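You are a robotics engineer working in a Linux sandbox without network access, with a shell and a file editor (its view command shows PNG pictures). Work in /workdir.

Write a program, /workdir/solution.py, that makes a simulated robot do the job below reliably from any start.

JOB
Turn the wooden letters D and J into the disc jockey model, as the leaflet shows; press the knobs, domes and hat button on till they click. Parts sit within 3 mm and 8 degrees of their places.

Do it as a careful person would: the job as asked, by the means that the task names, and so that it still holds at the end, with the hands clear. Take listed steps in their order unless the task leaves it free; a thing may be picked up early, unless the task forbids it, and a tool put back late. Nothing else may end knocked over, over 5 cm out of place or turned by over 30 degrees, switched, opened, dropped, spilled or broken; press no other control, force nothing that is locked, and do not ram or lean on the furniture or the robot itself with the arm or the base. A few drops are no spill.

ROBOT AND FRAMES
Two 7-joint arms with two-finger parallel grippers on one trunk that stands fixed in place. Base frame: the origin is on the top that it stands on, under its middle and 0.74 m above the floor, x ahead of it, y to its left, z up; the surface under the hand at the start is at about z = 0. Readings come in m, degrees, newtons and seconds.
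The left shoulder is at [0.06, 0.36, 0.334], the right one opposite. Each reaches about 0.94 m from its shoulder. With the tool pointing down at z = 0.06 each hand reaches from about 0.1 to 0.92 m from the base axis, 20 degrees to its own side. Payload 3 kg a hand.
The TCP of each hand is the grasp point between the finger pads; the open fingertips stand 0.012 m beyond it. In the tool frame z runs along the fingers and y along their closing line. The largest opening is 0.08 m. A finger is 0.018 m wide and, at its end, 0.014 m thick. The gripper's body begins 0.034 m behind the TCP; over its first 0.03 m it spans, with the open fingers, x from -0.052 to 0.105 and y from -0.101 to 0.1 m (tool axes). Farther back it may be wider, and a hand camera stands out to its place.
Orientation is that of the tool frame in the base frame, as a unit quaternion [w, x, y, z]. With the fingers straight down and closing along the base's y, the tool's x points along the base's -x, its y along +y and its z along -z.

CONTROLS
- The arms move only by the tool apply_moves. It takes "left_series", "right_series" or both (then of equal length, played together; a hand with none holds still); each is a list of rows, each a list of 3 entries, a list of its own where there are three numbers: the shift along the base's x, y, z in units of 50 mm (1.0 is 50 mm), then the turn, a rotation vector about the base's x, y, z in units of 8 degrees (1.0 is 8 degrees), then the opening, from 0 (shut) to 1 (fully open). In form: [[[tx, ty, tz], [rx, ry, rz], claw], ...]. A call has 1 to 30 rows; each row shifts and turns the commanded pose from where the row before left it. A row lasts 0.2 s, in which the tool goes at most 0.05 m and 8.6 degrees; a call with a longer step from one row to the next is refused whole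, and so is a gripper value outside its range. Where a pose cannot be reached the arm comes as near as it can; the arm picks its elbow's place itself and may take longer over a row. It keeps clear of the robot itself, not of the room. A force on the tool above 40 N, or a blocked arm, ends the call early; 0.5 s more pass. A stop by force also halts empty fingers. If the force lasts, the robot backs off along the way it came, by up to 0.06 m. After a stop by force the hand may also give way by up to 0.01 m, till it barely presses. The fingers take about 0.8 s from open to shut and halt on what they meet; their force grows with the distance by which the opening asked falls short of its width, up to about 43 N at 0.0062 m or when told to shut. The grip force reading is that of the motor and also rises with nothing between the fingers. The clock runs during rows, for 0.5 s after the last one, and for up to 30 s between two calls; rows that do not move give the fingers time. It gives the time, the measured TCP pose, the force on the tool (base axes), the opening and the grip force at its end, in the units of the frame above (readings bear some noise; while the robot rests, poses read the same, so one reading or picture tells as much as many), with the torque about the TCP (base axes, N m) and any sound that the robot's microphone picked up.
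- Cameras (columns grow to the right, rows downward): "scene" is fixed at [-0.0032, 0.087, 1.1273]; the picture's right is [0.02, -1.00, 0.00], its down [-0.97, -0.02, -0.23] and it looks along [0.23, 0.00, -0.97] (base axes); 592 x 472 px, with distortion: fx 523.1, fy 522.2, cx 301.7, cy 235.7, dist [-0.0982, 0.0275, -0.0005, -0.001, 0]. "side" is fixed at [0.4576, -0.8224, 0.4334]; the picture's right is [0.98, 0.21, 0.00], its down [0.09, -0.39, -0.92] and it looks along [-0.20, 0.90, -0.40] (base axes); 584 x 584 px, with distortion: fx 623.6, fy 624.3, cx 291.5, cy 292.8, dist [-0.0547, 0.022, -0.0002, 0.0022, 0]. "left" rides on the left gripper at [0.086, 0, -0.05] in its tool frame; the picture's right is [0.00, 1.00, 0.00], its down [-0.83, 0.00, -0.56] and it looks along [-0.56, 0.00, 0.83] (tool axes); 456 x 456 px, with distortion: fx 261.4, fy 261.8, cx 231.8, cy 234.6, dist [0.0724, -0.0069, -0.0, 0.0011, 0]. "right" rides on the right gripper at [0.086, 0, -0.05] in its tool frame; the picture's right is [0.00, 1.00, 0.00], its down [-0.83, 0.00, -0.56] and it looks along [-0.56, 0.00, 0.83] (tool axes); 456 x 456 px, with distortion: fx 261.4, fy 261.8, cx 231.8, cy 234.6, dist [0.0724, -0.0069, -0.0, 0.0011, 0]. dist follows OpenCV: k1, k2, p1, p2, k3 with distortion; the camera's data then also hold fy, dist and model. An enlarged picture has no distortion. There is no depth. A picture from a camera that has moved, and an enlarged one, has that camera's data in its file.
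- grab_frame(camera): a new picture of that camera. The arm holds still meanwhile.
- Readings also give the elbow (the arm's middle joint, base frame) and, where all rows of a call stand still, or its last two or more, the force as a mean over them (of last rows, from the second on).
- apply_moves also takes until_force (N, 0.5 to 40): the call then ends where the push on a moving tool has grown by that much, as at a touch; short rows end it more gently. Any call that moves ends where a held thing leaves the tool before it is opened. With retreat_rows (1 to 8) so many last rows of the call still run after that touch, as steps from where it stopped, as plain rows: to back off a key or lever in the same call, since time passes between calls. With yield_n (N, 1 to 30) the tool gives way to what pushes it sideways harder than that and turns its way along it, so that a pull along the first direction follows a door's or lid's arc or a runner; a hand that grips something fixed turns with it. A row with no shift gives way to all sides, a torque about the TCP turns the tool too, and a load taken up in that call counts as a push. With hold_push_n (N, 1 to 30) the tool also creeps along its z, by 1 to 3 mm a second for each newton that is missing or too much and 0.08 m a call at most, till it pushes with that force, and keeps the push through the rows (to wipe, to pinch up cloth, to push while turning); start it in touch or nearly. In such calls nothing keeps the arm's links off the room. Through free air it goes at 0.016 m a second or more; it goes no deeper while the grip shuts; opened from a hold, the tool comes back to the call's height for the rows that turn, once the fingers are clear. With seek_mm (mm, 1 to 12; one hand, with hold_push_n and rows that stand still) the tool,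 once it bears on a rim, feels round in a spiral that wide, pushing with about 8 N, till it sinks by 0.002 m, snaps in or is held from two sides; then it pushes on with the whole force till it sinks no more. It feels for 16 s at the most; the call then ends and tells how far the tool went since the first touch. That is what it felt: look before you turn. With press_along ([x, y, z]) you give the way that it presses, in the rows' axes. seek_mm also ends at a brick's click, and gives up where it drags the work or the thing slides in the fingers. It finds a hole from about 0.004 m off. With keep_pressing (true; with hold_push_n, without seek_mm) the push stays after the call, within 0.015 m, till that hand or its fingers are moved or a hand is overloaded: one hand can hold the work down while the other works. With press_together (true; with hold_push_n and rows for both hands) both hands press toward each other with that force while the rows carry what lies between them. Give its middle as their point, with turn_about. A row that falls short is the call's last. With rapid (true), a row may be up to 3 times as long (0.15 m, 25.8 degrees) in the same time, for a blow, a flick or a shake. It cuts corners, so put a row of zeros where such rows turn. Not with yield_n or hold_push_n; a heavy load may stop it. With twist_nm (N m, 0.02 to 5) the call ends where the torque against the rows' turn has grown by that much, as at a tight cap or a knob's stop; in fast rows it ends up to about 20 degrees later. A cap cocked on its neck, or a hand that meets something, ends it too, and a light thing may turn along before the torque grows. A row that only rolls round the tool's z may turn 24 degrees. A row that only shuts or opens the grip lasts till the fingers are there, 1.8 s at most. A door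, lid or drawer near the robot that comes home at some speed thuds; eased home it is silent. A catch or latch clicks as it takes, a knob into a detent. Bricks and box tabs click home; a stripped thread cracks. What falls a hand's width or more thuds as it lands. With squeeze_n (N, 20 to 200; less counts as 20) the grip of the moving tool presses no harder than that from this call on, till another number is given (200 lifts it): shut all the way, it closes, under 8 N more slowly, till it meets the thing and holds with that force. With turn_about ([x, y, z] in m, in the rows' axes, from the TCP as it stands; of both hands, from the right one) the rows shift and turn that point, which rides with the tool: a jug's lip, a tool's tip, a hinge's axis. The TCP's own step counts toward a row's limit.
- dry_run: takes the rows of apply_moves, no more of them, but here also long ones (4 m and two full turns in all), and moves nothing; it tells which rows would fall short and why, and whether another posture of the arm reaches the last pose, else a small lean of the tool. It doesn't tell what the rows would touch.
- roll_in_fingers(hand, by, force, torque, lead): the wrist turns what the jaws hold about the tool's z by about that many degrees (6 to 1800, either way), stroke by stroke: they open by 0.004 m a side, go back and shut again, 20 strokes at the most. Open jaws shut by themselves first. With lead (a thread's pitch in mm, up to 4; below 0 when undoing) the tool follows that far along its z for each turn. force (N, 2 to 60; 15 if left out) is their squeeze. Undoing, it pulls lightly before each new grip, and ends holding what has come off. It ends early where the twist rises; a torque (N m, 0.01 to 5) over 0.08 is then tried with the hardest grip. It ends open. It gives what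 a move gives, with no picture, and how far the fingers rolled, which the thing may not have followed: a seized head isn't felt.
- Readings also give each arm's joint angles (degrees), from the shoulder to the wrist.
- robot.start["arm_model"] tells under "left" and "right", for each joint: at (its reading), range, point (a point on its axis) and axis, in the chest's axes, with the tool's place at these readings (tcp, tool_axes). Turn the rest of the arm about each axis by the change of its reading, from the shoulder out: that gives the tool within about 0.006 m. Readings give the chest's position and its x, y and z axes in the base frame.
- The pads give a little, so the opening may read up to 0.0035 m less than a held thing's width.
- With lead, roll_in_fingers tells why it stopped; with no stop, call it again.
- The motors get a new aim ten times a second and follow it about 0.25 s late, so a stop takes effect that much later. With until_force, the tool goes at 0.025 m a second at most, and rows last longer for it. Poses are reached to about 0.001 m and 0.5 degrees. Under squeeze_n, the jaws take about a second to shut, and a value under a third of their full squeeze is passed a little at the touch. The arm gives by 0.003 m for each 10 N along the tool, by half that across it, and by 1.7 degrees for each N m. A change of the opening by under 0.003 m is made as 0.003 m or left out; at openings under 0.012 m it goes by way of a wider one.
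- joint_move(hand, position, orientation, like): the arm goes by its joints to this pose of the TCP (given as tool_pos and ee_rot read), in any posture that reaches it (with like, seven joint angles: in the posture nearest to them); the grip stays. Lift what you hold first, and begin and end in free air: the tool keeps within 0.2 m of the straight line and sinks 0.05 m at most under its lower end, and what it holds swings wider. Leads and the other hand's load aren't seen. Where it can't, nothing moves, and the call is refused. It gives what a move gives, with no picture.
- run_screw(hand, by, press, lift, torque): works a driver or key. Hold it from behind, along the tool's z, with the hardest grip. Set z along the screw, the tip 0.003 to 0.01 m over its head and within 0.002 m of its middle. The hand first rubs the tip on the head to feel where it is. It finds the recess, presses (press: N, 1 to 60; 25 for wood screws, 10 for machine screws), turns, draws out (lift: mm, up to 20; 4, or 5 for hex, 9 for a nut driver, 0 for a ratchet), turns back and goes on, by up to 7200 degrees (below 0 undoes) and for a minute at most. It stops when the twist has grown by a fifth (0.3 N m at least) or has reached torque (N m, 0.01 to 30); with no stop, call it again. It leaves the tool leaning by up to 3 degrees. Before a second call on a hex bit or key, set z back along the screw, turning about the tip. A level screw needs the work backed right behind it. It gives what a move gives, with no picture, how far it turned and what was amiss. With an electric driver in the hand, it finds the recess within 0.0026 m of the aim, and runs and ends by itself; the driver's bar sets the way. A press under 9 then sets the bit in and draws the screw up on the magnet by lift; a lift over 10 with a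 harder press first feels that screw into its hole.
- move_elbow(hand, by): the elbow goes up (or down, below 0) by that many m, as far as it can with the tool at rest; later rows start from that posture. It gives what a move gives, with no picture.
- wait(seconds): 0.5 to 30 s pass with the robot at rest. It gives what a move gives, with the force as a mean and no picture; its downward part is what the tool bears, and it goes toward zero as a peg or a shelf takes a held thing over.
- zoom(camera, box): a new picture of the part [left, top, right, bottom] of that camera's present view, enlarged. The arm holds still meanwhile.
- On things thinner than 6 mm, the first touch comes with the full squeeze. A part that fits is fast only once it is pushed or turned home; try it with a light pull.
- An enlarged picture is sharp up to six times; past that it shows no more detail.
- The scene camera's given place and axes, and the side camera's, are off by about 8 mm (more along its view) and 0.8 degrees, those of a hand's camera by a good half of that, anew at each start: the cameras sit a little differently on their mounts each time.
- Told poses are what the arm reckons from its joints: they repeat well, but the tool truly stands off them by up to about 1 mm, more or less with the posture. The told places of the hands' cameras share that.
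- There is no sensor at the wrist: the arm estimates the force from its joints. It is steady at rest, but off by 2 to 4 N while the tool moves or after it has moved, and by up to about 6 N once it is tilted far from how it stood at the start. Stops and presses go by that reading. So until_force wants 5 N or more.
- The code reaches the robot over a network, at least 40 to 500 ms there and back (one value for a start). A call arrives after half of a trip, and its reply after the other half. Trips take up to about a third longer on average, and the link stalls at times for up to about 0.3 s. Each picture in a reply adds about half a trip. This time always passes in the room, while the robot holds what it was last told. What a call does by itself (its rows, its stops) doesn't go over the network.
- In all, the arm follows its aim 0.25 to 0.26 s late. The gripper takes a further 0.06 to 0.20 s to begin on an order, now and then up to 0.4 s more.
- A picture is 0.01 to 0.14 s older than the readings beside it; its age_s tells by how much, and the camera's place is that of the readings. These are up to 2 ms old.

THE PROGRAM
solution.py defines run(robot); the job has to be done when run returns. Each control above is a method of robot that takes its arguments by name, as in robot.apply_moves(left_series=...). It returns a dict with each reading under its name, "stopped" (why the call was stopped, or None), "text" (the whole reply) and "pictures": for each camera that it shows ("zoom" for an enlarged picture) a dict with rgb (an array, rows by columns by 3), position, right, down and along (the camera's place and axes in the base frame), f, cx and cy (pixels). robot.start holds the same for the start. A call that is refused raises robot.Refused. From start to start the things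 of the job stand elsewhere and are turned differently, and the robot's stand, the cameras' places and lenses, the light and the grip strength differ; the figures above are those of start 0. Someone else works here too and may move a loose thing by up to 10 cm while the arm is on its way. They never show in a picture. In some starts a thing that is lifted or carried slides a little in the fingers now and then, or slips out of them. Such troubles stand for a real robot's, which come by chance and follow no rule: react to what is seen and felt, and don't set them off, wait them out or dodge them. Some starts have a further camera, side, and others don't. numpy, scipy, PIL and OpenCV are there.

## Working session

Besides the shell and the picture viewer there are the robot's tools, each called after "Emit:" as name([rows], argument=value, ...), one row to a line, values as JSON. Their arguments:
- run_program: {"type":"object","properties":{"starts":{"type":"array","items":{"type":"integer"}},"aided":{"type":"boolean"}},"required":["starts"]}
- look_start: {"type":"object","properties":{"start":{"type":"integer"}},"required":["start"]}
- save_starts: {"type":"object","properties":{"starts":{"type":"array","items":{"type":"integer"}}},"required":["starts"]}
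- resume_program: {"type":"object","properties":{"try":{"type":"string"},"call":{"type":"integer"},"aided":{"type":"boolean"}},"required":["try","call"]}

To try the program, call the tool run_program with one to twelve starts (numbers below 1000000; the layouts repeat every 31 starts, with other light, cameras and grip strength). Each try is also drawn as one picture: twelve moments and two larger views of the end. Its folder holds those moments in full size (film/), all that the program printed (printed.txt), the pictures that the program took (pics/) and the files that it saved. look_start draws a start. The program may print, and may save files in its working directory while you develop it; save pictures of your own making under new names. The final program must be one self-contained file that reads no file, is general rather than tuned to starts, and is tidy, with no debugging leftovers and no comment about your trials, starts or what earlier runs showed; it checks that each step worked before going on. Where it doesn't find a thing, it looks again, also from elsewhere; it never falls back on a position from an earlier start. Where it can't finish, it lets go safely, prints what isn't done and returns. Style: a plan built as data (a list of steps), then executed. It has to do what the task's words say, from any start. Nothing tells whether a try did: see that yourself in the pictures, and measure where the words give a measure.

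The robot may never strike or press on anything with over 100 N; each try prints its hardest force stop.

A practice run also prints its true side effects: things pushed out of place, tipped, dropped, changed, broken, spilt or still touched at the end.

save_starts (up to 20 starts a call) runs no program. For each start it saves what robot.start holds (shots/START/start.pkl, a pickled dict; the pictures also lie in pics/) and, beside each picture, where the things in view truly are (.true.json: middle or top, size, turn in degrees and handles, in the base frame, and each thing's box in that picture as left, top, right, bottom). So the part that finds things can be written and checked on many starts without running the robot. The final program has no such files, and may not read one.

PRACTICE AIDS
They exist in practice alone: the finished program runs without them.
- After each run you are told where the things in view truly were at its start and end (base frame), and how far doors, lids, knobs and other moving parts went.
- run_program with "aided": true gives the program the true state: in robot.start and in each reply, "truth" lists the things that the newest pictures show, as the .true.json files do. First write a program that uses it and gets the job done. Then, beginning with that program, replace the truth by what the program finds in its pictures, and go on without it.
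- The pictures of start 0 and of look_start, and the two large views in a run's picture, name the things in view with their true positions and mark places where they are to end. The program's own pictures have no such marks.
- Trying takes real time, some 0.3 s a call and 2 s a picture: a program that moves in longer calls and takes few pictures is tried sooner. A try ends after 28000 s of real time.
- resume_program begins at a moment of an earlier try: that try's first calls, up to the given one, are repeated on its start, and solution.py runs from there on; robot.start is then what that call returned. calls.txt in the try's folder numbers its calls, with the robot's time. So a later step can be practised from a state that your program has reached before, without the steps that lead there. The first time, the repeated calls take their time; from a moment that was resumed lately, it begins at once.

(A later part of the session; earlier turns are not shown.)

```bash
cd /workdir; cat src/25_kit.py src/65_reach.py
```

```text
# ----------------------------------------------------------------------------
# The kit. A part's frame lies in the mouth of its socket, with z up and -y to the front.
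# ----------------------------------------------------------------------------

ROUND = 24
X, Y, Z = np.eye(3)
STAGE_TOP = 18


@dataclass(eq=False)
class Kind:
    """A sort of thing: its look, how many turns about z leave it the same, and where fingers can pinch it."""
    pieces: list
    turns: int = 1
    pinches: list = ()  # (closing axis, width, places), in millimetres
    label: str = None   # the colour of a small mark that gives it away

    @cached_property
    def shape(self):
        return Shape(self.pieces)

    @cached_property
    def volume(self):
        return sum(ConvexHull(points * MM).volume for colour, points in self.pieces if colour == self.pieces[0][0])

    @property
    def colour(self):
        return COLOUR_INDEX[self.pieces[0][0]]

    @property
    def symmetries(self):
        return frame(turn(2, np.arange(self.turns) * 2 * np.pi / self.turns))

    @cached_property
    def middle(self):
        """The centre of its weight."""
        grid = self.shape.low + np.ptp(self.shape.corners, axis=0) * (np.argwhere(np.ones((15, 15, 15))) + 0.5) / 15
        return grid[self.shape.depth(grid) < 0].mean(0)

    def standing(self, rot):
        """The pose in which it touches a level top when turned so, with its weight over the origin."""
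        corners = (self.shape.corners - self.middle) @ rot.T
        return frame(rot, -corners[:, 2].min() * UP - rot @ self.middle)

    @cached_property
    def rests(self):
        """The poses in which it lies firmly on a level top; the most upright first."""
        found = []
        for x, y, z, _ in sorted(ConvexHull(self.shape.corners - self.middle).equations, key=lambda face: -face[3]):
            rot = rot_onto((0, np.hypot(x, y), z) if self.turns == ROUND else (x, y, z), -UP)
            if all(rot[2] @ other[2, :3] < np.cos(8 * DEG) for other in found):
                pose = self.standing(rot)
                corners, height = carry(pose, self.shape.corners), carry(pose, self.middle)[2]
                foot = corners[corners[:, 2] < 0.35 * MM, :2]
                if len(foot) > 2 and ConvexHull(foot, qhull_options='QJ').equations[:, 2].max() < -0.12 * height:
                    found.append(pose)
        return np.array(sorted(found, key=lambda pose: -pose[2, 2]))

    def tipped(self, rest):
        """Poses tipped a little out of a rest, from which it drops back into it."""
        for axis in (X, -X, Y, -Y):
            poses = [self.standing(rot_of(axis * angle * DEG) @ rest[:3, :3]) for angle in (15, 22, 25)]
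            if np.all(np.diff(carry(np.array(poses), self.middle)[:, 2]) > 0):
                yield poses[0]


@dataclass(eq=False)
class Body:
    kind: Kind
    pose: np.ndarray
    step: object = None  # the step of the plan that has put it in its place

    @property
    def shape(self):
        return self.kind.shape

    @cached_property
    def centre(self):
        return carry(self.pose, self.shape.centre)

    @property
    def cloud(self):
        return carry(self.pose, self.shape.cloud)

    def moved(self, by):
        return Body(self.kind, by @ self.pose, self.step)

    def move(self, by):
        self.pose, self.centre = by @ self.pose, carry(by, self.centre)


def painted(colour, *pieces):
    return [(colour, piece) for piece in pieces]


def both_sides(piece, by=(0, 0, 0)):
    return [(piece + by) * [side, 1, 1] for side in (1, -1)]


def round_socket(radius):
    return painted('hole', patch(radius + 1.1, 0, -1))


def slot(width, depth):
    return painted('hole', slab(width + 2.2, depth + 2.2, (-0.03, 0)))


def round_rod(start, end, shares, degrees):
    """Pinches on a rod of 10 mm, at shares of its length and turned round it by so many degrees."""
    way = np.subtract(end, start)
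    ring = rot_of(np.outer(np.array(degrees) * DEG, unit(way))) @ unit(np.cross(way, UP))
    return [(axis, 10, start + np.outer(shares, way)) for axis in ring]


def cone(radius, z, rim, dot):
    return [(colour, upright(patch(r, 0, layer) + (0, z, 0), -20))
            for colour, r, layer in (('grey', radius, 1), ('black', radius - rim, 2), ('grey', dot, 3))]


def letter_j():
    bend = np.linspace(180, 270, 7)
    outer = [(-23, 27)] + arc((-9, 14), 14, bend) + arc((9, 14), 14, bend + 90) + [(23, 45)]
    inner = [(-11, 27)] + arc((-6, 18), 5, bend) + arc((6, 18), 5, bend + 90) + [(11, 45)]
    return band(outer, inner, 20) + [block((-14, 23), (-10, 10), (45, 54))]


def letter_d():
    bend = np.linspace(0, 180, 17)
    outer, inner = arc((0, 8.8), (26, 25.9), bend), arc((0, 10), (14.1, 15.1), bend)
    return band(outer, inner, 20) + [prism([(-26, 0), (26, 0), outer[0], inner[0], inner[-1], outer[-1]], 20)]


def headband():
    outer = [(34, -42)] + arc((0, -25.7), (34, 34.3), np.linspace(0, 77, 9))
    inner = [(28.5, -42)] + arc((0, -25.7), (28.5, 28.7), np.linspace(0, 75, 9))
    cup = lathe([(11, 28.5), (13, 30.5), (13, 37.5), (10, 40.5)], 24)[:, ::-1] - 50 * Z
    return [half for piece in band(outer, inner, 12) + [cup] for half in both_sides(piece)]


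def toy_arm(path):
    return (painted('green', slab(16, 18, (0, 13))) + painted('wood', *limb(path, 5), ball(path[-1], 6))
            + slot(7, 7))


REACHING_PATH = [(-3.4, -11.2, 6), (-14, -26, 6), (-15.2, -48, 6)]
RAISED_PATH = [(10.9, 0, 7), (22.8, 0, 9.7), (24.9, 0, 12.4), (24, 0, 38)]

STAGE_PEGS = Kind(painted('wood', *both_sides(peg(3, STAGE_TOP, 11, 1), (43, -42, 0)),
                          *(tenon(18, 8, STAGE_TOP, 10.2, 1.1) + (x, y, 0) for x, y in ((-96, 30), (0, 24), (96, 30)))))
STAGE = Kind(painted('wood', slab(250, 160, (0, STAGE_TOP))) + STAGE_PEGS.pieces)
LEG = Kind(painted('white', lathe([(12, 0), (12, 40)])) + painted('wood', peg(3, 40, 21, 1.2)) + round_socket(3),
           ROUND, [(X, 24, [(0, 0, z) for z in (30, 20, 10)])])
DESK = Kind(painted('yellow', slab(136, 54, (0, 10))) + painted('wood', tenon(8, 18, 10, 7, 1.2))
            + painted('hole', *both_sides(patch(3.25, 10), 43 * X), *both_sides(patch(4.2, 0, -1), 43 * X)),
            2, [(Y, 54, [(x, 0, 6) for x in (0, 20, 45)]), (Z, 10, [(58, 0, 5), (20, 18, 5), (20, -18, 5)])])
RECORD = Kind(painted('black', lathe([(21, 0), (21, 9)], 48)) + painted('yellow', patch(8.1, 9))
              + painted('black', patch(4.5, 9, 2)), ROUND, [(X, 42, [(0, 0, 6)]), (Z, 9, [(14, 0, 4.5)])], 'yellow')
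MIXER = Kind(painted('purple', slab(28, 48, (0, 14)))
             + painted('wood', *(peg(2.5, 14, 7, 1) + y * Y for y in (-13, 13))) + slot(8, 18),
             2, [(Y, 48, [(0, 0, 7)]), (X, 28, [(0, 0, 7), (0, 14, 7)])])
KNOB = Kind(painted('orange', lathe([(7, 0), (7, 13.5), (5.5, 15)])) + round_socket(2.5),
            ROUND, [(X, 14, [(0, 0, 9), (0, 0, 5)])])
TROUSERS = Kind(painted('blue', slab(38, 24, (0, 46))) + painted('wood', tenon(18, 8, 46, 10, 1.2)) + slot(18, 8)
                + painted('white', *(shoe for y in (-12, 12) for shoe in both_sides(upright(np.vstack(
                    [patch(3, 0) + (x, 4, 0) for x in (4.5, 15)]), y)))),
                2, [(X, 38, [(0, 0, z) for z in (36, 23, 10)]),
                    (Y, 24, [(x, 0, z) for x in (0, 10) for z in (36, 23, 10)]), (Z, 56, [(0, 0, 28)])])
SHIRT = Kind(painted('green', prism([(19, 0), (36, 17), (36, 24), (-36, 24), (-36, 17), (-19, 0)], 24),
                     slab(35, 24, (24, 39)))
             + painted('wood', tenon(14, 8, 39, 9, 1.1), *both_sides(tenon(7, 7, 24, 10, 1.1), 27 * X)) + slot(18, 8),
             2, [(Y, 24, [(0, 0, 30), (0, 0, 19), (0, 0, 8), (22, 0, 16)]), (X, 72, [(0, 0, 20.5)]),
                 (Z, 48, [(0, 0, 24)])])
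REACHING_ARM = Kind(toy_arm(REACHING_PATH), 1, [(X, 16, [(0, 1, 7)]), (Z, 13, [(0, 1, 6.5)])]
                    + round_rod(*REACHING_PATH[:2], [0.45], (0, 15, -15))
                    + round_rod(*REACHING_PATH[1:], [0.45], (0, 15, -15, 30, -30, 68, -72, 90))
                    + [(turn(2, yaw * DEG) @ turn(1, roll * DEG) @ X, 12, REACHING_PATH[2:])
                       for yaw in (0, 25, -25) for roll in (0, 15, -15)])
RAISED_ARM = Kind(toy_arm(RAISED_PATH), 1, [(Y, 18, [(0, 0, 7), (3, 0, 7)]), (Z, 13, [(-2, 0, 6.5)]), (X, 38, [(11, 0, 10)])]
                  + round_rod(*RAISED_PATH[2:], (0.5, 0.63), (0, 79, 101, 90, 60, 120, 30, 150)))
HEAD = Kind(painted('orange', *letter_j()) + painted('wood', tenon(14, 8, 54, 7, 1.2)) + slot(14, 8), 1,
            [(Y, 20, [(0, 0, 49), (16, 0, 47), (17, 0, 30), (0, 0, 7), (-16, 0, 17)]), (X, 46, [(0, 0, 20)]),
             (X, 12, [(17, 0, 33)]), (Z, 61, [(0, 0, 30.5)])])
HAT = Kind(painted('red', *letter_d()) + painted('wood', tenon(7, 7, 34, 9, 1), peg(2.5, 43, 7, 1)) + slot(14, 8), 2,
           [(Y, 20, [(0, 0, 29), (18, 0, 16), (0, 0, 5)]), (X, 52, [(0, 0, 5)])])
HEADPHONES = Kind(painted('teal', slab(18, 16, (0, 8.7)), *headband()) + painted('hole', slab(7.6, 7.6, (-0.03, 8.73))),
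                  2, [(Y, 16, [(0, 0, 4.5)]), (X, 68, [(0, 0, -28)]), (Y, 12, [(22, 0, -3.5), (31, 0, -26)]),
                      (X, 5.5, [(31.2, 0, -27)]),
                      (unit(X + Z), 6, [(22, 0, -3.5)]), (X, 12, [(34.5, 0, -50)]), (Y, 26, [(34, 0, -50)])])
BUTTON = Kind(painted('white', lathe([(7.5, 0), (7.5, 11.5), (6, 13)])) + round_socket(2.5),
              ROUND, [(X, 15, [(0, 0, 7)])])
SPEAKER = Kind(painted('black', slab(44, 40, (0, 62))) + painted('wood', peg(3, 62, 8, 1.2)) + slot(18, 8)
               + cone(16.1, 21, 2.3, 4.9) + cone(7.8, 47, 1.1, 2.4),
               1, [(axis, width, [(0, 0, z) for z in (50, 31, 12)]) for axis, width in ((X, 44), (Y, 40))])
DOME = Kind(painted('pink', lathe([(12, 0), (12, 13.4), (10.8, 18.5), (9, 21.2), (6.1, 24)]))
            + round_socket(3), ROUND, [(X, 24, [(0, 0, 8)])])

FINGER = Kind(painted('black', block((-8.8, 8.8), (0, 9.5), (-5.8, 9.5)))
              + painted('white', block((-8.8, 8.8), (9.5, 14.4), (-5.8, 9.5)), np.vstack(
                  [block((-8.4, 8.4), (8.2, 15.8), (-5.8,)), block((-12.2, 12.2), (20.5, 28.5), (-30,))])))

# ----------------------------------------------------------------------------
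# Choosing grasps, and the lanes along which a hand comes and goes
# ----------------------------------------------------------------------------

SLACK = 0.008     # the fingers open so much wider than the part
STANDOFF = 0.04   # the empty hand comes and goes so far along its fingers
LEAST_GAP = 0.0008
HAND_UNDERSIDE = np.array([[(x, y, z) for x, y, z in (
    (0.108, 0.01 * s, -0.047), (0.016, 0.1 * s, -0.0335), (-0.016, 0.1 * s, -0.0335), (0.029, 0.1 * s, -0.055),
    (-0.029, 0.1 * s, -0.055), (-0.05, 0.015 * s, -0.044))] for s in np.linspace(-1, 1, 21)])
PAD_OFFSETS = np.array([*itertools.product((0, -4, 4), [0], (2, 5, 7, 8.7)), *itertools.product((-6, 6), [0], (7.5, 9))])


@dataclass(eq=False)
class Grasps:
    """Tool poses in a part's frame, with the width that each holds, its cost, and which of them are turned alike."""
    poses: np.ndarray
    widths: np.ndarray
    costs: np.ndarray
    groups: np.ndarray

    @staticmethod
    def single(pose, width):
        return Grasps(pose[None], np.array([width]), np.zeros(1), np.zeros(1, int))


@lru_cache
def grasps_of(kind, lever=np.inf):
    """Grasps all round each pinch of a kind, up to a lever from its socket's axis, in which the pads meet nothing else.

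    Deep, central and near the socket is cheap.
    """
    found, cloud = [], kind.shape.cloud.astype(np.float32)
    ways = itertools.product(enumerate(kind.pinches), np.arange(24) * 15 * DEG, (0, np.pi))
    for group, ((rank, (axis, width, places)), angle, flip) in enumerate(ways):
        across = unit(np.cross(axis, Z if abs(axis[2]) < 0.99 else X))
        rot = np.c_[across, axis, np.cross(across, axis)] @ turn(1, angle) @ turn(2, flip)
        for place, offset in itertools.product([p for p in np.array(places) if norm(p[:2]) * MM < lever], PAD_OFFSETS):
            pose = frame(rot, (place - rot @ offset) * MM)
            fingers, hand = hand_distances(cloud, pose, width * MM + SLACK)
            if fingers > 1.5 * MM and hand > 2 * MM and hand_distances(cloud, pose, width * MM)[0] > -0.9 * MM:
                cost = 0.04 * rank + 0.012 * offset[0] ** 2 + 0.004 * offset[2] ** 2 + 0.012 * norm(place[:2])
                found.append((pose, width * MM, cost, group))
    return Grasps(*map(np.array, zip(*found)))


def backed(pose, distance=STANDOFF):
    return pose @ frame(pos=-distance * Z)


def stations(start, end, step):
    """Poses along a straight way, at most a step apart, without its start."""
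    count = int(gap(start, end)[0] / step) + 1
    return frame(start[:3, :3], np.linspace(start[:3, 3], end[:3, 3], count + 1)[1:])


def tightness(gaps, least):
    """The cost of gaps at the fingers and at the hand's body; infinite if they are too narrow."""
    if gaps[0] < least or gaps[1] < least + 2 * MM:
        return np.inf
    return 150 * max(0, 3 * MM - gaps[0]) + 80 * max(0, 9 * MM - gaps[1])


def follow_ways(chain, space, q, ways, least=0.01):
    """Where postures end up along each of several ways from one pose, and the cost of close calls and wild swings."""
    ends, room, berth, swing = [], np.full(len(q), np.inf), np.full(len(q), np.inf), np.zeros(len(q))
    for way in ways:
        here = q
        for pose in way:
            before, distance = here, gap(chain.tool(here), pose)[0]
            here, fine = chain.follow(here, pose)
            outer, own = space.arm_gaps(chain, here)
            room = np.minimum.reduce([room, outer, own - 0.008, np.where(fine, 0.25 * chain.margin(here), 0)])
            berth = np.minimum(berth, own)
            swing = np.maximum(swing, travel_of(before, here) / np.maximum(distance, 0.02))
        ends.append(here)
    costs = 30 * np.maximum(0.025 - room, 0) + 20 * np.maximum(0.055 - berth, 0) + 0.2 * np.maximum(swing - 5, 0)
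    return ends, np.where(room > least, costs, np.inf)


def lane_postures(chain, space, pose, ways):
    """The postures at the far end of the first way from which the arm gets along all, with their costs, the best first."""
    q, valid = chain.solve(pose[None], 24)
    q = q[valid]
    q = q[np.minimum(*space.arm_gaps(chain, q)) > 0.006] if len(q) else q
    if not len(q):
        return q, np.zeros(0)
    ends, costs = follow_ways(chain, space, q, [[pose, *way] for way in ways])
    costs += chain.awkwardness(q)
    order = np.argsort(costs)[:np.isfinite(costs).sum()]
    return ends[0][order], costs[order]


def least_awkwardness(chain, poses):
    solutions = (chain.solve(chunk, 12) for chunk in np.array_split(poses, len(poses) // 400 + 1))
    return np.concatenate([np.where(valid, chain.awkwardness(q), np.inf).min(1) for q, valid in solutions])


@dataclass
class Lane:
    """How a hand gets to a part and away."""
    part: Body
    grasp: np.ndarray      # the tool's pose in the part's frame
    width: float
    ways: list             # tool poses from the part out to the entry, and out to the exit
    space: Space           # what stands close by
    slide: np.ndarray      # by which the part is pushed over the table, if at all
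    postures: np.ndarray = None  # in which the arm may enter, the best first

    @property
    def pose(self):
        return self.part.pose @ self.grasp

    def allows(self, pose):
        """Whether the lane still serves for a pose a little off the one that it was made for."""
        distance, angle = gap(pose, self.pose)
        planned, actual = (self.space.hand_gaps(p, self.width + SLACK) for p in (self.pose, pose))
        return distance < 8 * MM and angle < 8 * DEG and np.all(actual > np.minimum(planned - 2 * MM, 0))


class Site:
    """The ways in which one hand can get at a part in any of several poses at one place, to take it or to leave it.

    A table holds the costs by grasp and pose; its entries rise as they are checked, first for the hand, then for the arm.
    With a slide, the hand pushes the part so far over the table before it lifts.
    """

    def __init__(self, hand, part, part_poses, grasps, placing, least_gap=LEAST_GAP, given_costs=0, slide=0 * X):
        cell = hand.cell
        self.hand, self.part, self.grasps, self.placing, self.least_gap = hand, part, grasps, placing, least_gap
        self.slide = slide
        self.parts = [Body(part.kind, pose) for pose in part_poses]
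        self.space = cell.space(hand, hand.other.rest_posture(self.parts[0].centre), more=self.parts[:1], without=[part])
        self.around = cell.near(self.parts[0].centre, 0.19 + norm(slide), without=[part])
        cloth = cell.cloth[cKDTree(self.parts[0].cloud).query(cell.cloth, distance_upper_bound=0.04)[0] > 0.03]
        self.close = Space(self.around, cloth, self.space.corner, None)
        leans = np.arccos(np.clip(-grasps.poses[:, :3, 2] @ part_poses[:, 2, :3].T, -1, 1))
        costs = given_costs + 0.4 * (leans / (45 * DEG)) ** 2
        rows, columns = np.nonzero(np.isfinite(costs) & (leans < 100 * DEG))
        poses = part_poses[columns] @ grasps.poses[rows]
        hopeful = self.in_the_open(poses, grasps.widths[rows] + SLACK)
        entries, poses = (rows[hopeful], columns[hopeful]), poses[hopeful]
        _, first, family = np.unique(grasps.groups[entries[0]] * len(part_poses) + entries[1],
                                     return_index=True, return_inverse=True)
        self.awkwardness = np.full(costs.shape, np.inf)
        self.awkwardness[entries] = least_awkwardness(hand.chain, poses[first])[family]
        self.costs = costs + self.awkwardness
        self.costs[entries] += cell.rng.normal(0, cell.whim, len(first))[family]
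        for pose in hand.shunned:
            distance, angle = gap(poses, pose)
            self.costs[entries] += 2 * np.exp(-(distance / 0.03) ** 2 - (angle / (20 * DEG)) ** 2)
        self.checks_left, self.misgivings, self.lanes = np.full(costs.shape, 2), np.zeros(costs.shape), {}

    @property
    def barred(self):
        """A column that is infinite for the grasps that are of no use here, and zero for the others."""
        return np.where(np.isfinite(self.costs).any(1, keepdims=True), 0, np.inf)

    def in_the_open(self, poses, openings):
        """A quick sieve: the indices of the poses in which the fingers are above their floor and the hand above all else."""
        origin, tops, kept = self.parts[0].centre - 0.3, np.zeros((150, 150)), np.arange(len(poses))

        def cells(points):
            return tuple(np.moveaxis(np.clip((points - origin)[..., :2] / 0.004, 0, 149).astype(int), -1, 0))

        np.maximum.at(tops, cells(self.close.points), self.close.points[:, 2])
        for corner, side in itertools.product(box_corners(FINGER_BOXES[:1])[1::2], (1, -1)):
            tips = carry(poses[kept], corner * [1, side, 1]) + poses[kept, :3, 1] * side * openings[kept, None] / 2
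            kept = kept[tips[:, 2] - self.hand.cell.floor_under(tips) > self.least_gap]
        for corners in HAND_UNDERSIDE:
            points = carry(poses[kept], corners)
            kept = kept[np.all(points[..., 2] > tops[cells(points)] + self.least_gap + 2 * MM, -1)]
        return kept

    def refine(self, entry):
        rise = self.check_arm(entry) if entry in self.lanes else self.check_hand(entry)
        self.costs[entry] += rise
        self.checks_left[entry] -= 1

    def check_hand(self, entry):
        part, grasp, width = self.parts[entry[1]], self.grasps.poses[entry[0]], self.grasps.widths[entry[0]]
        pose, load = part.pose @ grasp, Body(part.kind, inverse(grasp))
        end, opening = shifted(pose, self.slide), width + SLACK
        loaded = opening if self.slide.any() else width

        def passage(start, end, opening, step=0.018, by_part=True):
            for station in stations(start, end, step):
                gaps = self.close.hand_gaps(station, opening)
                if by_part:
                    gaps = np.minimum(gaps, np.add(hand_distances(part.cloud, station, opening), 0.5 * MM))
                yield tightness(gaps, self.least_gap)

        def costs():
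            yield from passage(pose, pose, opening)
            yield from passage(pose, end, loaded, 0.01, by_part=False)
            yield from passage(pose, standoff, opening)
            riders = np.vstack([finger_balls(loaded), load_balls(load)])
            tops.append(self.close.clear_above(shifted(end, STANDOFF * UP), riders))
            yield from passage(end, tops[0], loaded, by_part=False)
            tops.append(self.space.clear_above(standoff, finger_balls(opening)))
            yield from passage(standoff, tops[1], opening)

        standoff, tops, worst = backed(pose), [], 0
        for cost in costs():
            worst = max(worst, cost)
            if np.isinf(worst):
                return worst
        sweep = stations(pose, end, 0.06) if self.slide.any() else []
        ways = [[*sweep, *stations(end, tops[0], 0.06)], [standoff, *stations(standoff, tops[1], 0.06)]]
        self.lanes[entry] = Lane(part, grasp, width, ways if self.placing else ways[::-1], self.close, self.slide)
        return worst + self.blindness(part, pose, width)

    def blindness(self, part, pose, width):
        """A cost for what the camera would miss, from just above: of the part, or of what lies round its seat."""
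        hover = shifted(pose, 0.02 * UP)
        eye, screens = carry(hover, CAMERA_MOUNT[:3, 3]), finger_bodies(FINGER, hover, width)
        points = part.cloud[::len(part.shape.cloud) // 12]
        if self.placing:
            seat = part.pose[:3, 3]
            points = np.vstack([seat + 0.005 * UP + turn(2, np.arange(6) * 60 * DEG) @ (r * X) for r in (0.007, 0.018)])
            screens.append(part.moved(frame(pos=0.02 * UP)))
        return (0.8 if self.placing else 2.5) * np.mean(nearest_depth(self.around + screens, eye, points - eye) < 0.93)

    def check_arm(self, entry):
        lane = self.lanes[entry]
        lane.postures, costs = lane_postures(self.hand.chain, self.space, lane.pose, lane.ways)
        if not len(costs):
            self.misgivings[self.grasps.groups == self.grasps.groups[entry[0]], entry[1]] += 0.7
        return costs[0] - self.awkwardness[entry] if len(costs) else np.inf


def best_lanes(sites, limit=np.inf, effort=3000, haste=0.1):
    """The cheapest grasp that passes all checks at all sites: its cost and its lane at each.

    Each check that an entry has yet to pass counts against it by a growing haste, so that not all near equals are tried.
    """
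    grasp_costs = sites[0].grasps.costs
    rows = np.arange(len(grasp_costs))
    for _ in range(effort):
        rows = rows[grasp_costs[rows] + sum(site.costs[rows].min(1) for site in sites) < limit]
        if not len(rows):
            break
        ranks = [site.costs[rows] + (haste + site.misgivings[rows] / 2) * site.checks_left[rows] for site in sites]
        best = np.argmin(grasp_costs[rows] + sum(rank.min(1) for rank in ranks))
        entries = {site: (rows[best], rank[best].argmin()) for site, rank in zip(sites, ranks)}
        site = max(sites, key=lambda site: site.checks_left[entries[site]])
        if not site.checks_left[entries[site]]:
            return (grasp_costs[rows[best]] + sum(site.costs[entries[site]] for site in sites),
                    [site.lanes[entries[site]] for site in sites])
        site.refine(entries[site])
        haste += 0.002 * np.isfinite(site.costs[entries[site]])
    return np.inf, None
```

```bash
cd /workdir; cat src/60_hand.py; grep -n "def alike" -A12 src/58_search.py
```

```text
# ----------------------------------------------------------------------------
# A hand with its arm and its camera
# ----------------------------------------------------------------------------

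ROW_TIME, ROW_SHIFT, ROW_TURN, MAX_ROWS = 0.2, 0.05, 8 * DEG, 30
TOOL_DOWN = np.diag([-1.0, 1.0, -1.0])
GUARD_FORCE = 10
PAD_GIVE = 0.0042


class Setback(Exception):
    """Something didn't go as planned; the step may be tried again."""


class NoWay(Setback):
    """A setback that casts no doubt on where things are."""


class Hand:
    def __init__(self, cell, side):
        start = cell.robot.start
        self.cell, self.side = cell, side
        self.chain = Chain(side, start)
        self.camera = Camera()
        self.optics = start['pictures'][side]
        self.asked_opening = start[f'{side}_gripper_width']
        self.load = None     # the part between the fingers as last seen, with its pose in the tool frame
        self.gripped = None  # the same as it was gripped, or as it came to rest after a slide
        self.load_width, self.load_in_doubt = 0.0, False
        self.misfits = 0     # how often the load was brought to its peg
        self.refused = 0     # how many joint moves in a row the controller has turned down
        self.parked = self.calibrated = False
        self.lane = None     # the lane that was entered last
        self.trail = []      # the poses by which the hand gets back into free air, the last one first
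        self.shunned = []    # tool poses at which something went wrong
        self.offsets = []    # of the camera's told place from the tool's, in the base frame
        height = (self.optics['position'] - carry(self.told_pose, CAMERA_MOUNT[:3, 3]))[2]
        self.inset = height / self.optics['along'][2] if abs(height) > 0.7 * MM else 0  # the same, along its view
        self.drift = np.eye(4)  # from the tool's pose as read to its pose as the last picture gives it

    def reading(self, name):
        return np.array(self.cell.reply[f'{self.side}_{name}'], float)

    @property
    def other(self):
        return next(hand for hand in self.cell.hands if hand is not self)

    @property
    def q(self):
        return self.chain.from_reading(self.reading('joint angles'))

    @property
    def pose(self):
        return self.told_pose @ self.drift

    @property
    def told_pose(self):
        return frame(Rotation.from_quat(np.roll(self.reading('ee_rot'), -1)).as_matrix(), self.reading('tool_pos'))

    @property
    def opening(self):
        return float(self.reading('gripper_width'))

    def balls(self, q=None):
        return np.c_[self.chain.balls(self.chain.links(self.q if q is None else q)), BALL_RADIUS]

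    def riding_balls(self):
        """Balls in the tool frame round the fingers and what they hold."""
        return np.vstack([finger_balls(self.opening)] + ([load_balls(self.load)] if self.load else []))

    def fingers(self, pose):
        return finger_bodies(FINGER, pose, self.opening)

    # -- seeing

    def snap(self, box):
        """An enlarged picture, placed in the same frame as the arm's own readings."""
        picture = dict(self.cell.call('zoom', camera=self.side, box=[float(b) for b in box])['pictures']['zoom'])
        picture['position'] = picture['position'] - self.inset * np.array(picture['along'])
        if len(self.offsets) < 24:
            self.offsets.append(picture['position'] - carry(self.told_pose, CAMERA_MOUNT[:3, 3]))
        picture['position'] = picture['position'] - np.mean(self.offsets, 0)
        view = View(picture, self.camera, balls=np.vstack([self.balls()[BALL_LINK < 5], self.other.balls()]))
        self.drift = inverse(self.told_pose) @ view.tool
        view.riders = self.fingers(view.tool) + self.other.fingers(self.other.pose) + [Body(HAND_BLOCKS, self.other.pose)]
        view.riders += [hand.load.moved(hand.pose) for hand in (self.other, self) if hand.load]
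        return view

    def zoom_on(self, points, margin):
        """A picture of points with a margin round them."""
        local = carry(inverse(self.pose @ CAMERA_MOUNT @ self.camera.correction), points)
        flat = local[:, :2] / np.maximum(local[:, 2:], 0.02)
        flat *= 1 + self.optics['dist'][0] * np.minimum(np.sum(flat ** 2, 1, keepdims=True), 2)
        size = min(self.optics['rgb'].shape[:2])
        pixels = np.clip(flat * self.optics['f'] + [self.optics['cx'], self.optics['cy']], 0, size)
        half = np.ptp(pixels, axis=0).max() / 2 + margin * self.optics['f'] / max(np.median(local[:, 2]), 0.05)
        half = np.clip(half, size / 12, size / 2)
        middle = np.clip((pixels.min(0) + pixels.max(0)) / 2, half, size - half)
        return self.snap([*(middle - half), *(middle + half)])

    def tiles(self, count):
        step = min(self.optics['rgb'].shape[:2]) / count
        return [self.snap(np.array([i, j, i + 1, j + 1]) * step) for i in range(count) for j in range(count)]

    def calibrate(self):
        """Finds how the camera sits on the hand from the fingers, at two openings."""
        sightings = []
        for opening in (0.02, MAX_OPENING):
            self.grip(opening)
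            for index, finger in enumerate(self.fingers(self.pose)):
                view = self.zoom_on(carry(finger.pose, [[0, 0.007, 0]]), 0.023)
                sightings.append((view, self.fingers(view.tool)))
                view.riders = []
        fits = []
        for depth in (0, -9 * MM, 9 * MM):
            self.camera.correction = frame(pos=depth * Z)
            for reaches in ((9, 6, 4, 2.5), (3, 1.5, 0.8, 0.4, 0.4)):
                fit = fit_edges(sightings, prior=spread(0.05, 0.01), reaches=reaches, wobble=0.05, blur=0.25, learn=True)
                self.camera.correction = fit.lesson[0]
            fits.append(fit)
        fit = max(fits, key=lambda fit: fit.share)
        self.camera.correction, self.camera.covariance = fit.lesson[0], fit.lesson[1] * 2
        whites = []
        for view, fingers in sightings:
            pixels = np.argwhere(np.ones(view.size // 8)) * 8
            for finger in fingers:
                _, normals, colours = trace_body(finger, view.eye, view.rays(pixels))
                facing = (colours == WHITE) & (normals @ finger.pose[:3, :3].T @ view.tool[:3, 0] > 0.7)
                whites.append(view.raw[tuple(pixels[facing].T[::-1])] + 1.0)
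        whites = np.vstack(whites)
        self.camera.gain = np.float32(np.median(whites.mean(1, keepdims=True) / whites, 0).clip(0.85, 1.18))
        self.calibrated = True

    # -- moving

    def rows(self, shift, rotation, count):
        claw = float(np.clip(self.asked_opening / MAX_OPENING, 0, 1))
        return [[(shift / count / ROW_SHIFT).tolist(), (rotation / count / ROW_TURN).tolist(), claw]] * count

    def command(self, name, **arguments):
        """Moves the arm, and notices if its load has gone."""
        self.parked, self.cell.active = False, self
        reply = self.cell.call(name, **arguments)
        if reply['stopped'] and arguments.get('until_force') not in (5, 9, 18, 31): say('   stopped', self.side, reply['stopped'], self.pose[:3, 3].round(3), self.reading('contact_force'), self.q.round(2))  #D
        if self.load and self.opening < self.load_width - PAD_GIVE:
            self.load = None
            raise Setback(f'a part has slipped out of the {self.side} hand')
        return reply

    def play(self, rows, **options):
        return self.command('apply_moves', **{f'{self.side}_series': rows}, **options)

    def grip(self, opening):
        self.asked_opening = min(opening, MAX_OPENING)
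        return self.play(self.rows(np.zeros(3), np.zeros(3), 1))

    def glide(self, goal, speed=0.15, **options):
        """Moves the tool straight to a pose; gives the reason if the move was stopped."""
        shift, rotation = steps_between(self.pose, goal)
        count = max(1, int(np.ceil(max(norm(shift) / (speed * ROW_TIME), norm(rotation) / (0.8 * ROW_TURN)))))
        rows = self.rows(shift, rotation, count)
        for first in range(0, count, MAX_ROWS):
            stopped = self.play(rows[first:first + MAX_ROWS], **options)['stopped']
            if stopped:
                return stopped

    def creep(self, goal):
        """Moves slowly along a lane, where nothing should be in the way."""
        self.trail.append(self.pose)
        if self.glide(goal, 0.025, until_force=GUARD_FORCE) or gap(self.pose, goal)[0] > 3 * MM:
            raise Setback(f'the {self.side} hand met something')

    def back_out(self):
        """Follows the trail into free air, gently at first."""
        stops = 0
        while self.trail and stops < 4:
            goal = self.trail[-1]
            distance = gap(self.pose, goal)[0]
            if distance > 15 * MM and (stops or len(self.trail) > 1):
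                self.glide(between(self.pose, goal, 6 * MM / distance), 0.015)
            if self.glide(goal, 0.06 / (1 + stops)):
                stops += 1
            else:
                self.trail.pop()

    def can_follow(self, space, way):
        rows = [self.rows(*steps_between(a, b), 1)[0] for a, b in zip([self.pose] + way, way)]
        trial = self.cell.call('dry_run', **{f'{self.side}_series': rows})
        cost = follow_ways(self.chain, space, self.q[None], [way], 0.003)[1][0]
        if cost > 1 or 'every row is in reach' not in trial['text']: say('   dry', trial['text'], cost, self.q.round(2))  #D
        return np.isfinite(cost) and 'every row is in reach' in trial['text']

    def enter(self, lane):
        """Goes to the entry of a lane, in a posture from which the arm can follow it."""
        self.other.park(lane.part.centre)
        self.lane, self.cell.active = lane, self
        space, tried = self.cell.space(self), []
        for q in lane.postures:
            if len(tried) < 5 and all(travel_of(q, other) > 0.12 for other in tried):
                tried.append(q)
                inward = [*lane.ways[0][::-1], lane.pose, *lane.ways[1]]
                if self.travel(space, q) and self.can_follow(space, inward):
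                    return
        self.cell.refusals += 1
        raise NoWay(f'the {self.side} arm finds no way there')

    def postures(self, space, poses, costs, extra, samples=24):
        """Postures clear of everything that reach any of the poses, with the pose's index, the best first."""
        q, valid = self.chain.solve(poses, samples)
        valid &= self.chain.margin(q) > 6 * DEG
        which, q = np.nonzero(valid)[0], q[valid]
        order = np.argsort(np.asarray(costs)[which] + self.chain.awkwardness(q) + 0.3 * travel_of(q, self.q))[:3000]
        for batch in np.array_split(order, len(order) // 100 + 1):
            if len(batch):
                room, own = space.arm_gaps(self.chain, q[batch], extra)
                yield from ((q[i], which[i]) for i in batch[(room > 0.025) & (own > 0.04)])

    def swing_to(self, q):
        """Goes to a posture by the joints; tells whether the controller agreed."""
        pose = self.chain.tool(q)
        try:
            reply = self.command('joint_move', hand=self.side, position=pose[:3, 3].tolist(),
                                 orientation=np.roll(Rotation.from_matrix(pose[:3, :3]).as_quat(), 1).tolist(),
                                 like=self.chain.to_reading(q))
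        except self.cell.robot.Refused:
            self.refused += 1
            return False
        self.refused = 0
        if reply['stopped']:
            raise Setback(f'the {self.side} arm was stopped on its way: {reply["stopped"]}')
        return True

    def edge_to(self, space, q):
        """Goes most of the way to a posture by the joints and the rest by rows, which may pass nearer to the robot."""
        start = self.q
        for rest in (0.2, 0.45):
            near = q + (start - q) * min(1, rest / travel_of(start, q))
            if travel_of(start, near) < 0.01 or self.swing_to(near):
                way = list(self.chain.tool(np.linspace(near, q, 4)[1:]))
                return (travel_of(self.q, near) < 0.2 and self.can_follow(space, way)
                        and not any(self.glide(pose, 0.08) for pose in way))
        return False

    def work_loose(self, space):
        """Leaves a posture from which the controller turns everything down, for an easier one close by."""
        start, riders = self.q, self.riding_balls()
        motions = self.cell.rng.normal([0, 0, 0.05, 0, 0, 0], [0.05, 0.05, 0.03, 0.3, 0.3, 0.3], (100, 6))
        q, fine = self.chain.follow(np.tile(start, (100, 1)), nudged(self.pose, motions, self.pose[:3, 3]))
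        room, own = space.arm_gaps(self.chain, q, riders)
        usable = fine & (room > 0.03) & (travel_of(start, q) < 0.8)
        costs = self.chain.awkwardness(q) - 20 * np.minimum(own, 0.08)
        for goal in q[usable][np.argsort(costs[usable])[:8]]:
            if len(find_route(self.chain, space, start, goal, riders, self.cell.rng) or ()) == 1:
                way = list(self.chain.tool(np.linspace(start, goal, 5)[1:]))
                if self.swing_to(goal) or (self.can_follow(space, way) and not any(self.glide(pose, 0.08) for pose in way)):
                    break
        say('   worked loose', self.side, start.round(2), self.q.round(2))  #D
        self.refused = 0

    def travel(self, space, goal):
        """Goes to a posture through free air; tells whether it got there."""
        if self.refused > 4:
            self.work_loose(space)
        route = find_route(self.chain, space, self.q, goal, self.riding_balls(), self.cell.rng)
        return route is not None and all(
            (self.swing_to(q) or self.edge_to(space, q)) and travel_of(self.q, q) < 0.45 for q in route)

    def go_to_any(self, poses, costs):
        """Goes to the best of several tool poses; gives its index, or None."""
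        space, tried = self.cell.space(self), []
        for q, index in self.postures(space, poses, costs, self.riding_balls()):
            if all(travel_of(q, other) > 0.15 for other in tried):
                if self.travel(space, q):
                    return index
                tried.append(q)
                if len(tried) == 6:
                    break

    def rest_postures(self):
        """Folded high over the shoulder, the most outward first, then with the upper arm twisted; a load stays over the table."""
        outward = 1 if self.side == 'left' else -1
        return np.array([(outward * (heading - twist), lean, outward * twist, bend, 0, 92, roll)
                         for twist, lean, bend in ((0, -43, -129), (40, -25, -112), (75, -20, -105))
                         for heading in range(15 if self.load else 75, -16, -15) for roll in (0, 90, -90)]) * DEG

    def headroom(self, q, work):
        """How far, as far as it matters, a posture keeps from the air over a place where the other hand works."""
        column = np.r_[work[:2], 0] + np.outer((0.25, 0.32, 0.39), UP)
        gaps = norm(self.chain.balls(self.chain.links(q))[..., None, :] - column) - BALL_RADIUS[:, None]
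        return np.minimum(gaps.min((-1, -2)), 0.12)

    def rest_posture(self, work):
        cell = self.cell
        space = Space(cell.mounts + cell.furniture, cell.cloth, cell.corner - cell.doubt, np.array([[9.0, 0, 0, 0]]))
        q = self.rest_postures()
        room = np.minimum(space.arm_gaps(self.chain, q, self.riding_balls())[0], 0.035)
        return q[np.argmax(5 * room + self.headroom(q, work) - 0.003 * np.abs(q[:, 2]))]

    def park(self, work=X):
        """Takes the arm out of the way of the other, which is to work at a place."""
        goal = self.rest_posture(work)
        if not self.parked or self.headroom(self.q, work) < self.headroom(goal, work) - 0.02:
            if not any(self.travel(self.cell.space(self), goal) for _ in range(2)) and not self.parked:
                poses = shifted(self.chain.tool(goal), self.cell.rng.normal(0, 0.03, (20, 3)))
                if self.go_to_any(poses, np.zeros(len(poses))) is None:
                    raise NoWay(f'the {self.side} arm finds no way to its rest')
            self.parked = True


def camera_poses(point, directions, distances, leans):
    """Tool poses from which the camera sees a point from the given directions, so many degrees off the tool's z."""
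    poses, origins = [], []
    for index, direction in enumerate(directions):
        for lean in leans:
            upright_rot = rot_onto(turn(1, -lean * DEG) @ Z, -direction)
            rots = rot_of(np.outer(np.arange(12) * 30 * DEG, direction)) @ upright_rot
            for distance in distances:
                poses.append(frame(rots, point + distance * direction - rots @ CAMERA_MOUNT[:3, 3]))
                origins += [(index, distance)] * 12
    poses, origins = np.concatenate(poses), np.array(origins)
    return poses, origins[:, 0].astype(int), origins[:, 1]
81:def alike(kind, a, b, distance, angle):
82-    shift, turned = gap(a @ kind.symmetries, b)
83-    return norm(carry(a, kind.shape.centre) - carry(b, kind.shape.centre)) < distance and turned.min() < angle
84-
85-
86-def colour_match(body, sights):
87-    """How well the pictures show the body's colours where they should, from 0 to 1; its small marks count, too."""
88-    points, normals, colours = body.shape.skin
89-    points, normals = carry(body.pose, points), normals @ body.pose[:3, :3].T
90-    likes, which = [np.zeros(0)], [np.zeros(0, int)]
91-    for sight in sights:
92-        rays = points - sight.view.eye
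93-        seen = (dot(unit(rays), normals) < -0.25) & (colours != HOLE) & (sight.labels_at(points) != UNSEEN)
```

```bash
cd /workdir; for d in runs/037_start*; do echo "## $d"; awk '/== reaching arm/{f=1} /== raised arm/{f=0} f' $d/log.txt | grep -E "take|push|verify|wiggle|TROUBLE" | tail -7 | cut -c1-190; grep "verify reaching" $d/log.txt | tail -2 | cut -c1-190; done
```

```text
## runs/037_start49
[ 582|1142| 118|388] take REACHIN(152,-221,6.4)y172 left cost 3.68 w 10 lean 0 0 
[ 620|1183| 120|412]    push 9 False [ 0.29 -0.32 -1.3 ] mm [ 0.  -0.2 -0.1] deg [-2.2  1.9  4.7] []
[ 626|1192| 120|417]    verify reaching arm [ 0.19 -0.98  4.58] mm [-5.5 -7.6 -0.4] deg views 1 share 0.97 of 103 colour 0.99 rival 0.12
[ 633|1202| 121|421]    verify reaching arm [ 0.06 -0.97  4.7 ] mm [-5.5 -7.2 -0.5] deg views 3 share 0.98 of 337 colour 0.99 rival 0.35
[ 642|1213| 122|425]    verify reaching arm [ 0.04 -0.87  4.64] mm [-5.5 -7.2 -0.5] deg views 5 share 0.97 of 593 colour 0.97 rival 0.36
[1199|2253| 228|783]    verify reaching arm [ 0.92 -0.12  4.19] mm [-6.2 -6.5  0.1] deg views 4 share 0.95 of 438 colour 0.96 rival 0.27
[1211|2265| 230|791]    verify reaching arm [ 0.93 -0.15  4.22] mm [-6.5 -6.5  0.1] deg views 6 share 0.95 of 699 colour 0.96 rival 0.25
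## runs/037_start50
[ 859|1852| 232|477] take REACHIN(257,-536,12.7)y-90 right cost 6.52 w 16 lean 15 15 aside
[ 928|1920| 234|498]    push 5 False [0.05 0.65 0.09] mm [0.3 0.2 0.1] deg [-0.3  0.4  4.6] []
[ 956|1961| 239|512] take REACHIN(375,364,6.5)y-120 left cost 2.56 w 10 lean 15 15 
[ 996|2001| 240|535]    push 9 False [ 0.04 -0.28 -3.5 ] mm [ 0.4 -0.  -0.4] deg [-1.3 -1.7  3.8] []
[1002|2012| 240|540]    verify reaching arm [0.14 0.85 1.  ] mm [4.4 1.2 0.1] deg views 1 share 0.94 of 107 colour 0.99 rival 0.22
[1671|3351| 431|879]    verify reaching arm [-0.02  0.57  0.58] mm [4.5 1.1 0. ] deg views 3 share 0.91 of 239 colour 0.93 rival 0.13
[2334|4270| 661|1201]    verify reaching arm [0.2  0.6  0.35] mm [4.2 0.7 0. ] deg views 2 share 0.94 of 199 colour 0.93 rival 0.22
## runs/037_start52
[ 758|1614| 199|437] take REACHIN(255,-285,12.4)y-90 left cost 6.71 w 16 lean 0 0 aside
[ 825|1667| 201|458]    push 5 True [ 0.43 -0.46  0.35] mm [ 0.4 -0.1 -0.1] deg [0.  0.1 1.5] []
[ 842|1689| 204|467] take REACHIN(554,500,6.3)y-90 left cost 2.21 w 10 lean 15 15 
[ 873|1727| 205|489]    push 9 False [ 0.44  0.59 -3.52] mm [ 0.  -0.2  0. ] deg [-1.4 -1.3  1.7] []
[ 879|1737| 205|494]    verify reaching arm [ 0.73 -0.14  0.91] mm [-0.3 -4.5 -0.7] deg views 1 share 0.96 of 108 colour 1.00 rival 0.30
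[ 879|1737| 205|494]    verify reaching arm [ 0.73 -0.14  0.91] mm [-0.3 -4.5 -0.7] deg views 1 share 0.96 of 108 colour 1.00 rival 0.30
[1541|3184| 469|854]    verify reaching arm [0.78 0.05 0.43] mm [ 0.2 -4.2 -0.8] deg views 3 share 0.92 of 248 colour 0.92 rival 0.30
## runs/037_start53
[2008|3444| 506|1190]    verify rear knob [ 0.1  -0.14  1.25] mm [ 2.  -1.5  0.3] deg views 3 share 0.88 of 249 colour 0.72 rival 0.00
[2008|3444| 506|1190]    verify right record [-0.07  0.69  0.52] mm [ 0.8 -1.   0.3] deg views 3 share 0.78 of 572 colour 0.50 rival 0.00
[2023|3457| 507|1198]    verify right record [-0.14  0.38 -0.3 ] mm [ 0.4 -0.8  0.9] deg views 5 share 0.73 of 908 colour 0.47 rival 0.00
[2040|3469| 508|1205]    verify right record [-0.13  0.24 -0.63] mm [-0.3 -0.8  0.7] deg views 7 share 0.71 of 1245 colour 0.54 rival 0.00
[2040|3469| 508|1205]    verify left record [-0.08 -0.18 -0.64] mm [-0.4  0.6 -0.1] deg views 3 share 0.70 of 530 colour 0.52 rival 0.00
[2052|3478| 509|1211]    verify left record [-0.03 -0.2  -0.66] mm [ 1.  -0.7  0.6] deg views 5 share 0.67 of 900 colour 0.61 rival 0.00
[2065|3490| 511|1219]    verify left record [-0.06 -0.24 -0.83] mm [ 0.5 -0.5  0.4] deg views 7 share 0.71 of 1215 colour 0.56 rival 0.00
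[1343|2688| 302|803]    verify reaching arm [ 1.38 -0.66  3.67] mm [ -9.6 -11.    0.6] deg views 5 share 0.54 of 562 colour 0.90 rival -0.47
[1354|2699| 304|810]    verify reaching arm [-0.22 -0.75  1.91] mm [-7.6 -3.1 -2.3] deg views 7 share 0.42 of 776 colour 0.84 rival -69606219.75
## runs/037_start54
[ 615|1391| 173|387] take REACHIN(206,-286,12.4)y-90 left cost 7.09 w 16 lean 0 0 aside
[ 670|1434| 174|405]    push 5 False [0.76 0.03 0.29] mm [-0.2 -0.  -0.3] deg [-1.1  1.5  4.3] ['head pan, tilt: [14.1, 64.4]']
[ 713|1515| 187|428] take REACHIN(460,-347,6.7)y-0 right cost 2.15 w 10 lean 0 0 
[ 752|1559| 189|450]    push 9 False [-0.61  0.67 -1.8 ] mm [ 0.1 -0.1  0.4] deg [-1.3  0.4  5. ] ['head pan, tilt: [14.1, 64.4]']
[ 756|1568| 189|455]    verify reaching arm [0.47 0.89 1.77] mm [ 3.8 -4.6  1.6] deg views 1 share 0.75 of 132 colour 0.99 rival 0.39
[ 756|1568| 189|455]    verify reaching arm [0.47 0.89 1.77] mm [ 3.8 -4.6  1.6] deg views 1 share 0.75 of 132 colour 0.99 rival 0.39
[1323|2801| 354|811]    verify reaching arm [ 0.51 -0.19  0.27] mm [ 0.4 -4.2  0.4] deg views 3 share 0.94 of 259 colour 0.87 rival 0.31
## runs/037_start55
[ 957|1941| 277|511] take REACHIN(241,-425,11.9)y-13 left cost 4.04 w 10 lean 30 30 
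[ 993|1985| 279|534]    push 9 True [ 0.52 -0.09  8.75] mm [ 0.3 -0.   0.1] deg [-1.3  1.1  0.5] []
[ 999|2007| 279|535]    wiggle [-0.3  -0.7   0.01] [-1.6  0.3  0.5]
[1002|2018| 279|537]    push 9 True [0.   0.4  0.45] mm [0. 0. 0.] deg [-1.1  0.1  2.1] []
[1006|2023| 279|541]    verify reaching arm [0.48 0.91 2.05] mm [ 5.9 -4.7 -0.9] deg views 1 share 0.72 of 129 colour 0.95 rival 0.68
[1015|2032| 280|545]    verify reaching arm [ 0.74 -0.34  1.41] mm [ 0.2 -4.5 -2. ] deg views 3 share 0.95 of 358 colour 0.96 rival 0.10
[1015|2032| 280|545]    verify reaching arm [ 0.74 -0.34  1.41] mm [ 0.2 -4.5 -2. ] deg views 3 share 0.95 of 358 colour 0.96 rival 0.10
[1416|2695| 332|834]    verify reaching arm [ 1.05  0.65 -0.6 ] mm [ 4.8 -4.3 -0.6] deg views 3 share 0.91 of 212 colour 0.90 rival 0.22
## runs/037_start56
[ 900|1873| 270|518] take REACHIN(254,-236,12.8)y-90 left cost 2.34 w 10 lean 0 0 
[ 945|1925| 272|545]    push 9 True [-0.62 -0.3   8.86] mm [-0.  -0.  -0.1] deg [-1.  -1.1  1.1] []
[ 951|1945| 272|546]    wiggle [ 0.4   0.4  -0.39] [ 0.2 -1.4  0.8]
[ 954|1954| 272|548]    push 9 True [1.1  0.3  2.86] mm [0. 0. 0.] deg [ 0.3 -1.   1.7] []
[ 958|1960| 272|552]    verify reaching arm [0.95 0.15 1.04] mm [-0.7 -4.3 -0.9] deg views 1 share 0.95 of 136 colour 0.94 rival 0.26
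[ 958|1960| 272|552]    verify reaching arm [0.95 0.15 1.04] mm [-0.7 -4.3 -0.9] deg views 1 share 0.95 of 136 colour 0.94 rival 0.26
[1513|3029| 425|891]    verify reaching arm [ 0.04  0.33 -0.12] mm [ 0.9 -3.9  2.9] deg views 3 share 0.97 of 257 colour 0.95 rival 0.24
## runs/037_start58
[ 731|1615| 202|452] take REACHIN(256,-336,12.9)y-90 left cost 6.59 w 16 lean 15 15 aside
[ 787|1663| 203|470]    push 5 True [-0.26 -0.04  0.35] mm [-0.1  0.   0.2] deg [ 0.8 -1.5  2.4] []
[ 801|1684| 206|479] take REACHIN(374,363,12.5)y-120 left cost 2.38 w 10 lean 15 15 
[ 833|1725| 208|501]    push 9 False [ 0.46 -0.68 -3.01] mm [-0.2 -0.1  0.3] deg [-0.7 -1.5  3.3] []
[ 839|1733| 208|506]    verify reaching arm [-0.67  0.23  0.81] mm [-0.5  4.5 -0. ] deg views 1 share 0.92 of 125 colour 0.99 rival 0.22
[1230|2635| 343|740]    verify reaching arm [ 0.37 -0.1   1.53] mm [1.3 4.9 1.7] deg views 2 share 0.91 of 87 colour 0.99 rival 0.04
[1545|3089| 391|930]    verify reaching arm [ 0.24 -0.28  0.89] mm [-2.   4.5  1.1] deg views 3 share 0.86 of 320 colour 0.87 rival 0.18
## runs/037_start60
[ 753|1488| 184|424] take REACHIN(265,-294,12.5)y-90 left cost 6.03 w 16 lean 0 0 aside
[ 821|1549| 186|445]    push 5 True [0.14 0.06 0.58] mm [ 0.1 -0.2 -0.1] deg [-1.1 -2.3 -0.4] []
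[ 842|1574| 189|454] take REACHIN(557,506,7.8)y-150 left cost 2.53 w 10 lean 0 0 
[ 882|1622| 190|477]    push 9 True [ 0.22 -0.33 -0.17] mm [-0.   0.1  0. ] deg [-2.5 -0.1 -2.8] []
[ 887|1628| 190|481]    verify reaching arm [ 0.53 -0.27  1.02] mm [-0.8 -4.7 -1.2] deg views 1 share 0.95 of 102 colour 0.99 rival 0.37
[ 887|1628| 190|481]    verify reaching arm [ 0.53 -0.27  1.02] mm [-0.8 -4.7 -1.2] deg views 1 share 0.95 of 102 colour 0.99 rival 0.37
[1352|2410| 235|778]    verify reaching arm [ 0.48 -0.2   0.85] mm [ 0.  -4.5  0.6] deg views 3 share 0.98 of 273 colour 0.91 rival 0.29
## runs/037_start61
[ 747|1422| 169|481] take REACHIN(95,-124,6.1)y-158 left cost 3.60 w 10 lean 15 15 
[ 789|1462| 171|507]    push 9 False [-0.19  0.9  -3.31] mm [-0.1 -0.2 -0. ] deg [-3.9  0.7  3.7] []
[ 794|1470| 171|512]    verify reaching arm [ 0.64 -0.59  0.99] mm [-0.  -4.6 -0.5] deg views 1 share 0.99 of 107 colour 0.99 rival 0.18
[ 794|1470| 171|512]    verify reaching arm [ 0.64 -0.59  0.99] mm [-0.  -4.6 -0.5] deg views 1 share 0.99 of 107 colour 0.99 rival 0.18
[1169|2099| 215|789]    verify reaching arm [0.43 0.01 0.74] mm [ 0.9 -4.6  0.2] deg views 3 share 0.89 of 251 colour 0.81 rival 0.15
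## runs/037_start66
[ 676|1586| 201|391] take REACHIN(255,-457,11.9)y168 right cost 7.40 w 10 lean 30 30 
[ 736|1634| 204|408] TROUBLE reaching arm NoWay('the right arm finds no way there') 
[ 754|1662| 205|422]    push 9 True [-0.22 -0.74 -0.27] mm [-0.1  0.2  0.4] deg [-0.5  0.1  1.2] []
[ 759|1670| 205|426]    verify reaching arm [-0.64  0.34  0.45] mm [0.3 4.4 0.1] deg views 1 share 0.97 of 63 colour 0.96 rival 0.32
[ 759|1670| 205|426]    verify reaching arm [-0.64  0.34  0.45] mm [0.3 4.4 0.1] deg views 1 share 0.97 of 63 colour 0.96 rival 0.32
[1368|2951| 378|786]    verify reaching arm [-0.3   0.16  0.77] mm [-1.1  5.3  0.5] deg views 2 share 0.94 of 218 colour 0.96 rival 0.04
## runs/037_start76
[ 813|1660| 217|457] take REACHIN(253,-225,12.4)y-91 left cost 2.54 w 10 lean 0 0 
[ 864|1716| 219|484]    push 9 True [ 0.74 -0.05  0.15] mm [-0.  -0.   0.1] deg [ 0.2 -0.8  1.3] []
[ 869|1722| 219|488]    verify reaching arm [ 0.65 -0.55  0.76] mm [-0.1 -4.6 -2.2] deg views 1 share 0.98 of 101 colour 0.99 rival 0.31
[1412|2759| 347|781]    verify reaching arm [ 1.08 -0.03  0.61] mm [ 0.8 -3.8 -1.3] deg views 2 share 0.97 of 79 colour 0.95 rival 0.00
[1712|3172| 379|952]    verify reaching arm [ 1.12 -0.1   0.72] mm [ 0.1 -4.1 -1.5] deg views 3 share 0.98 of 260 colour 0.93 rival 0.30
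```

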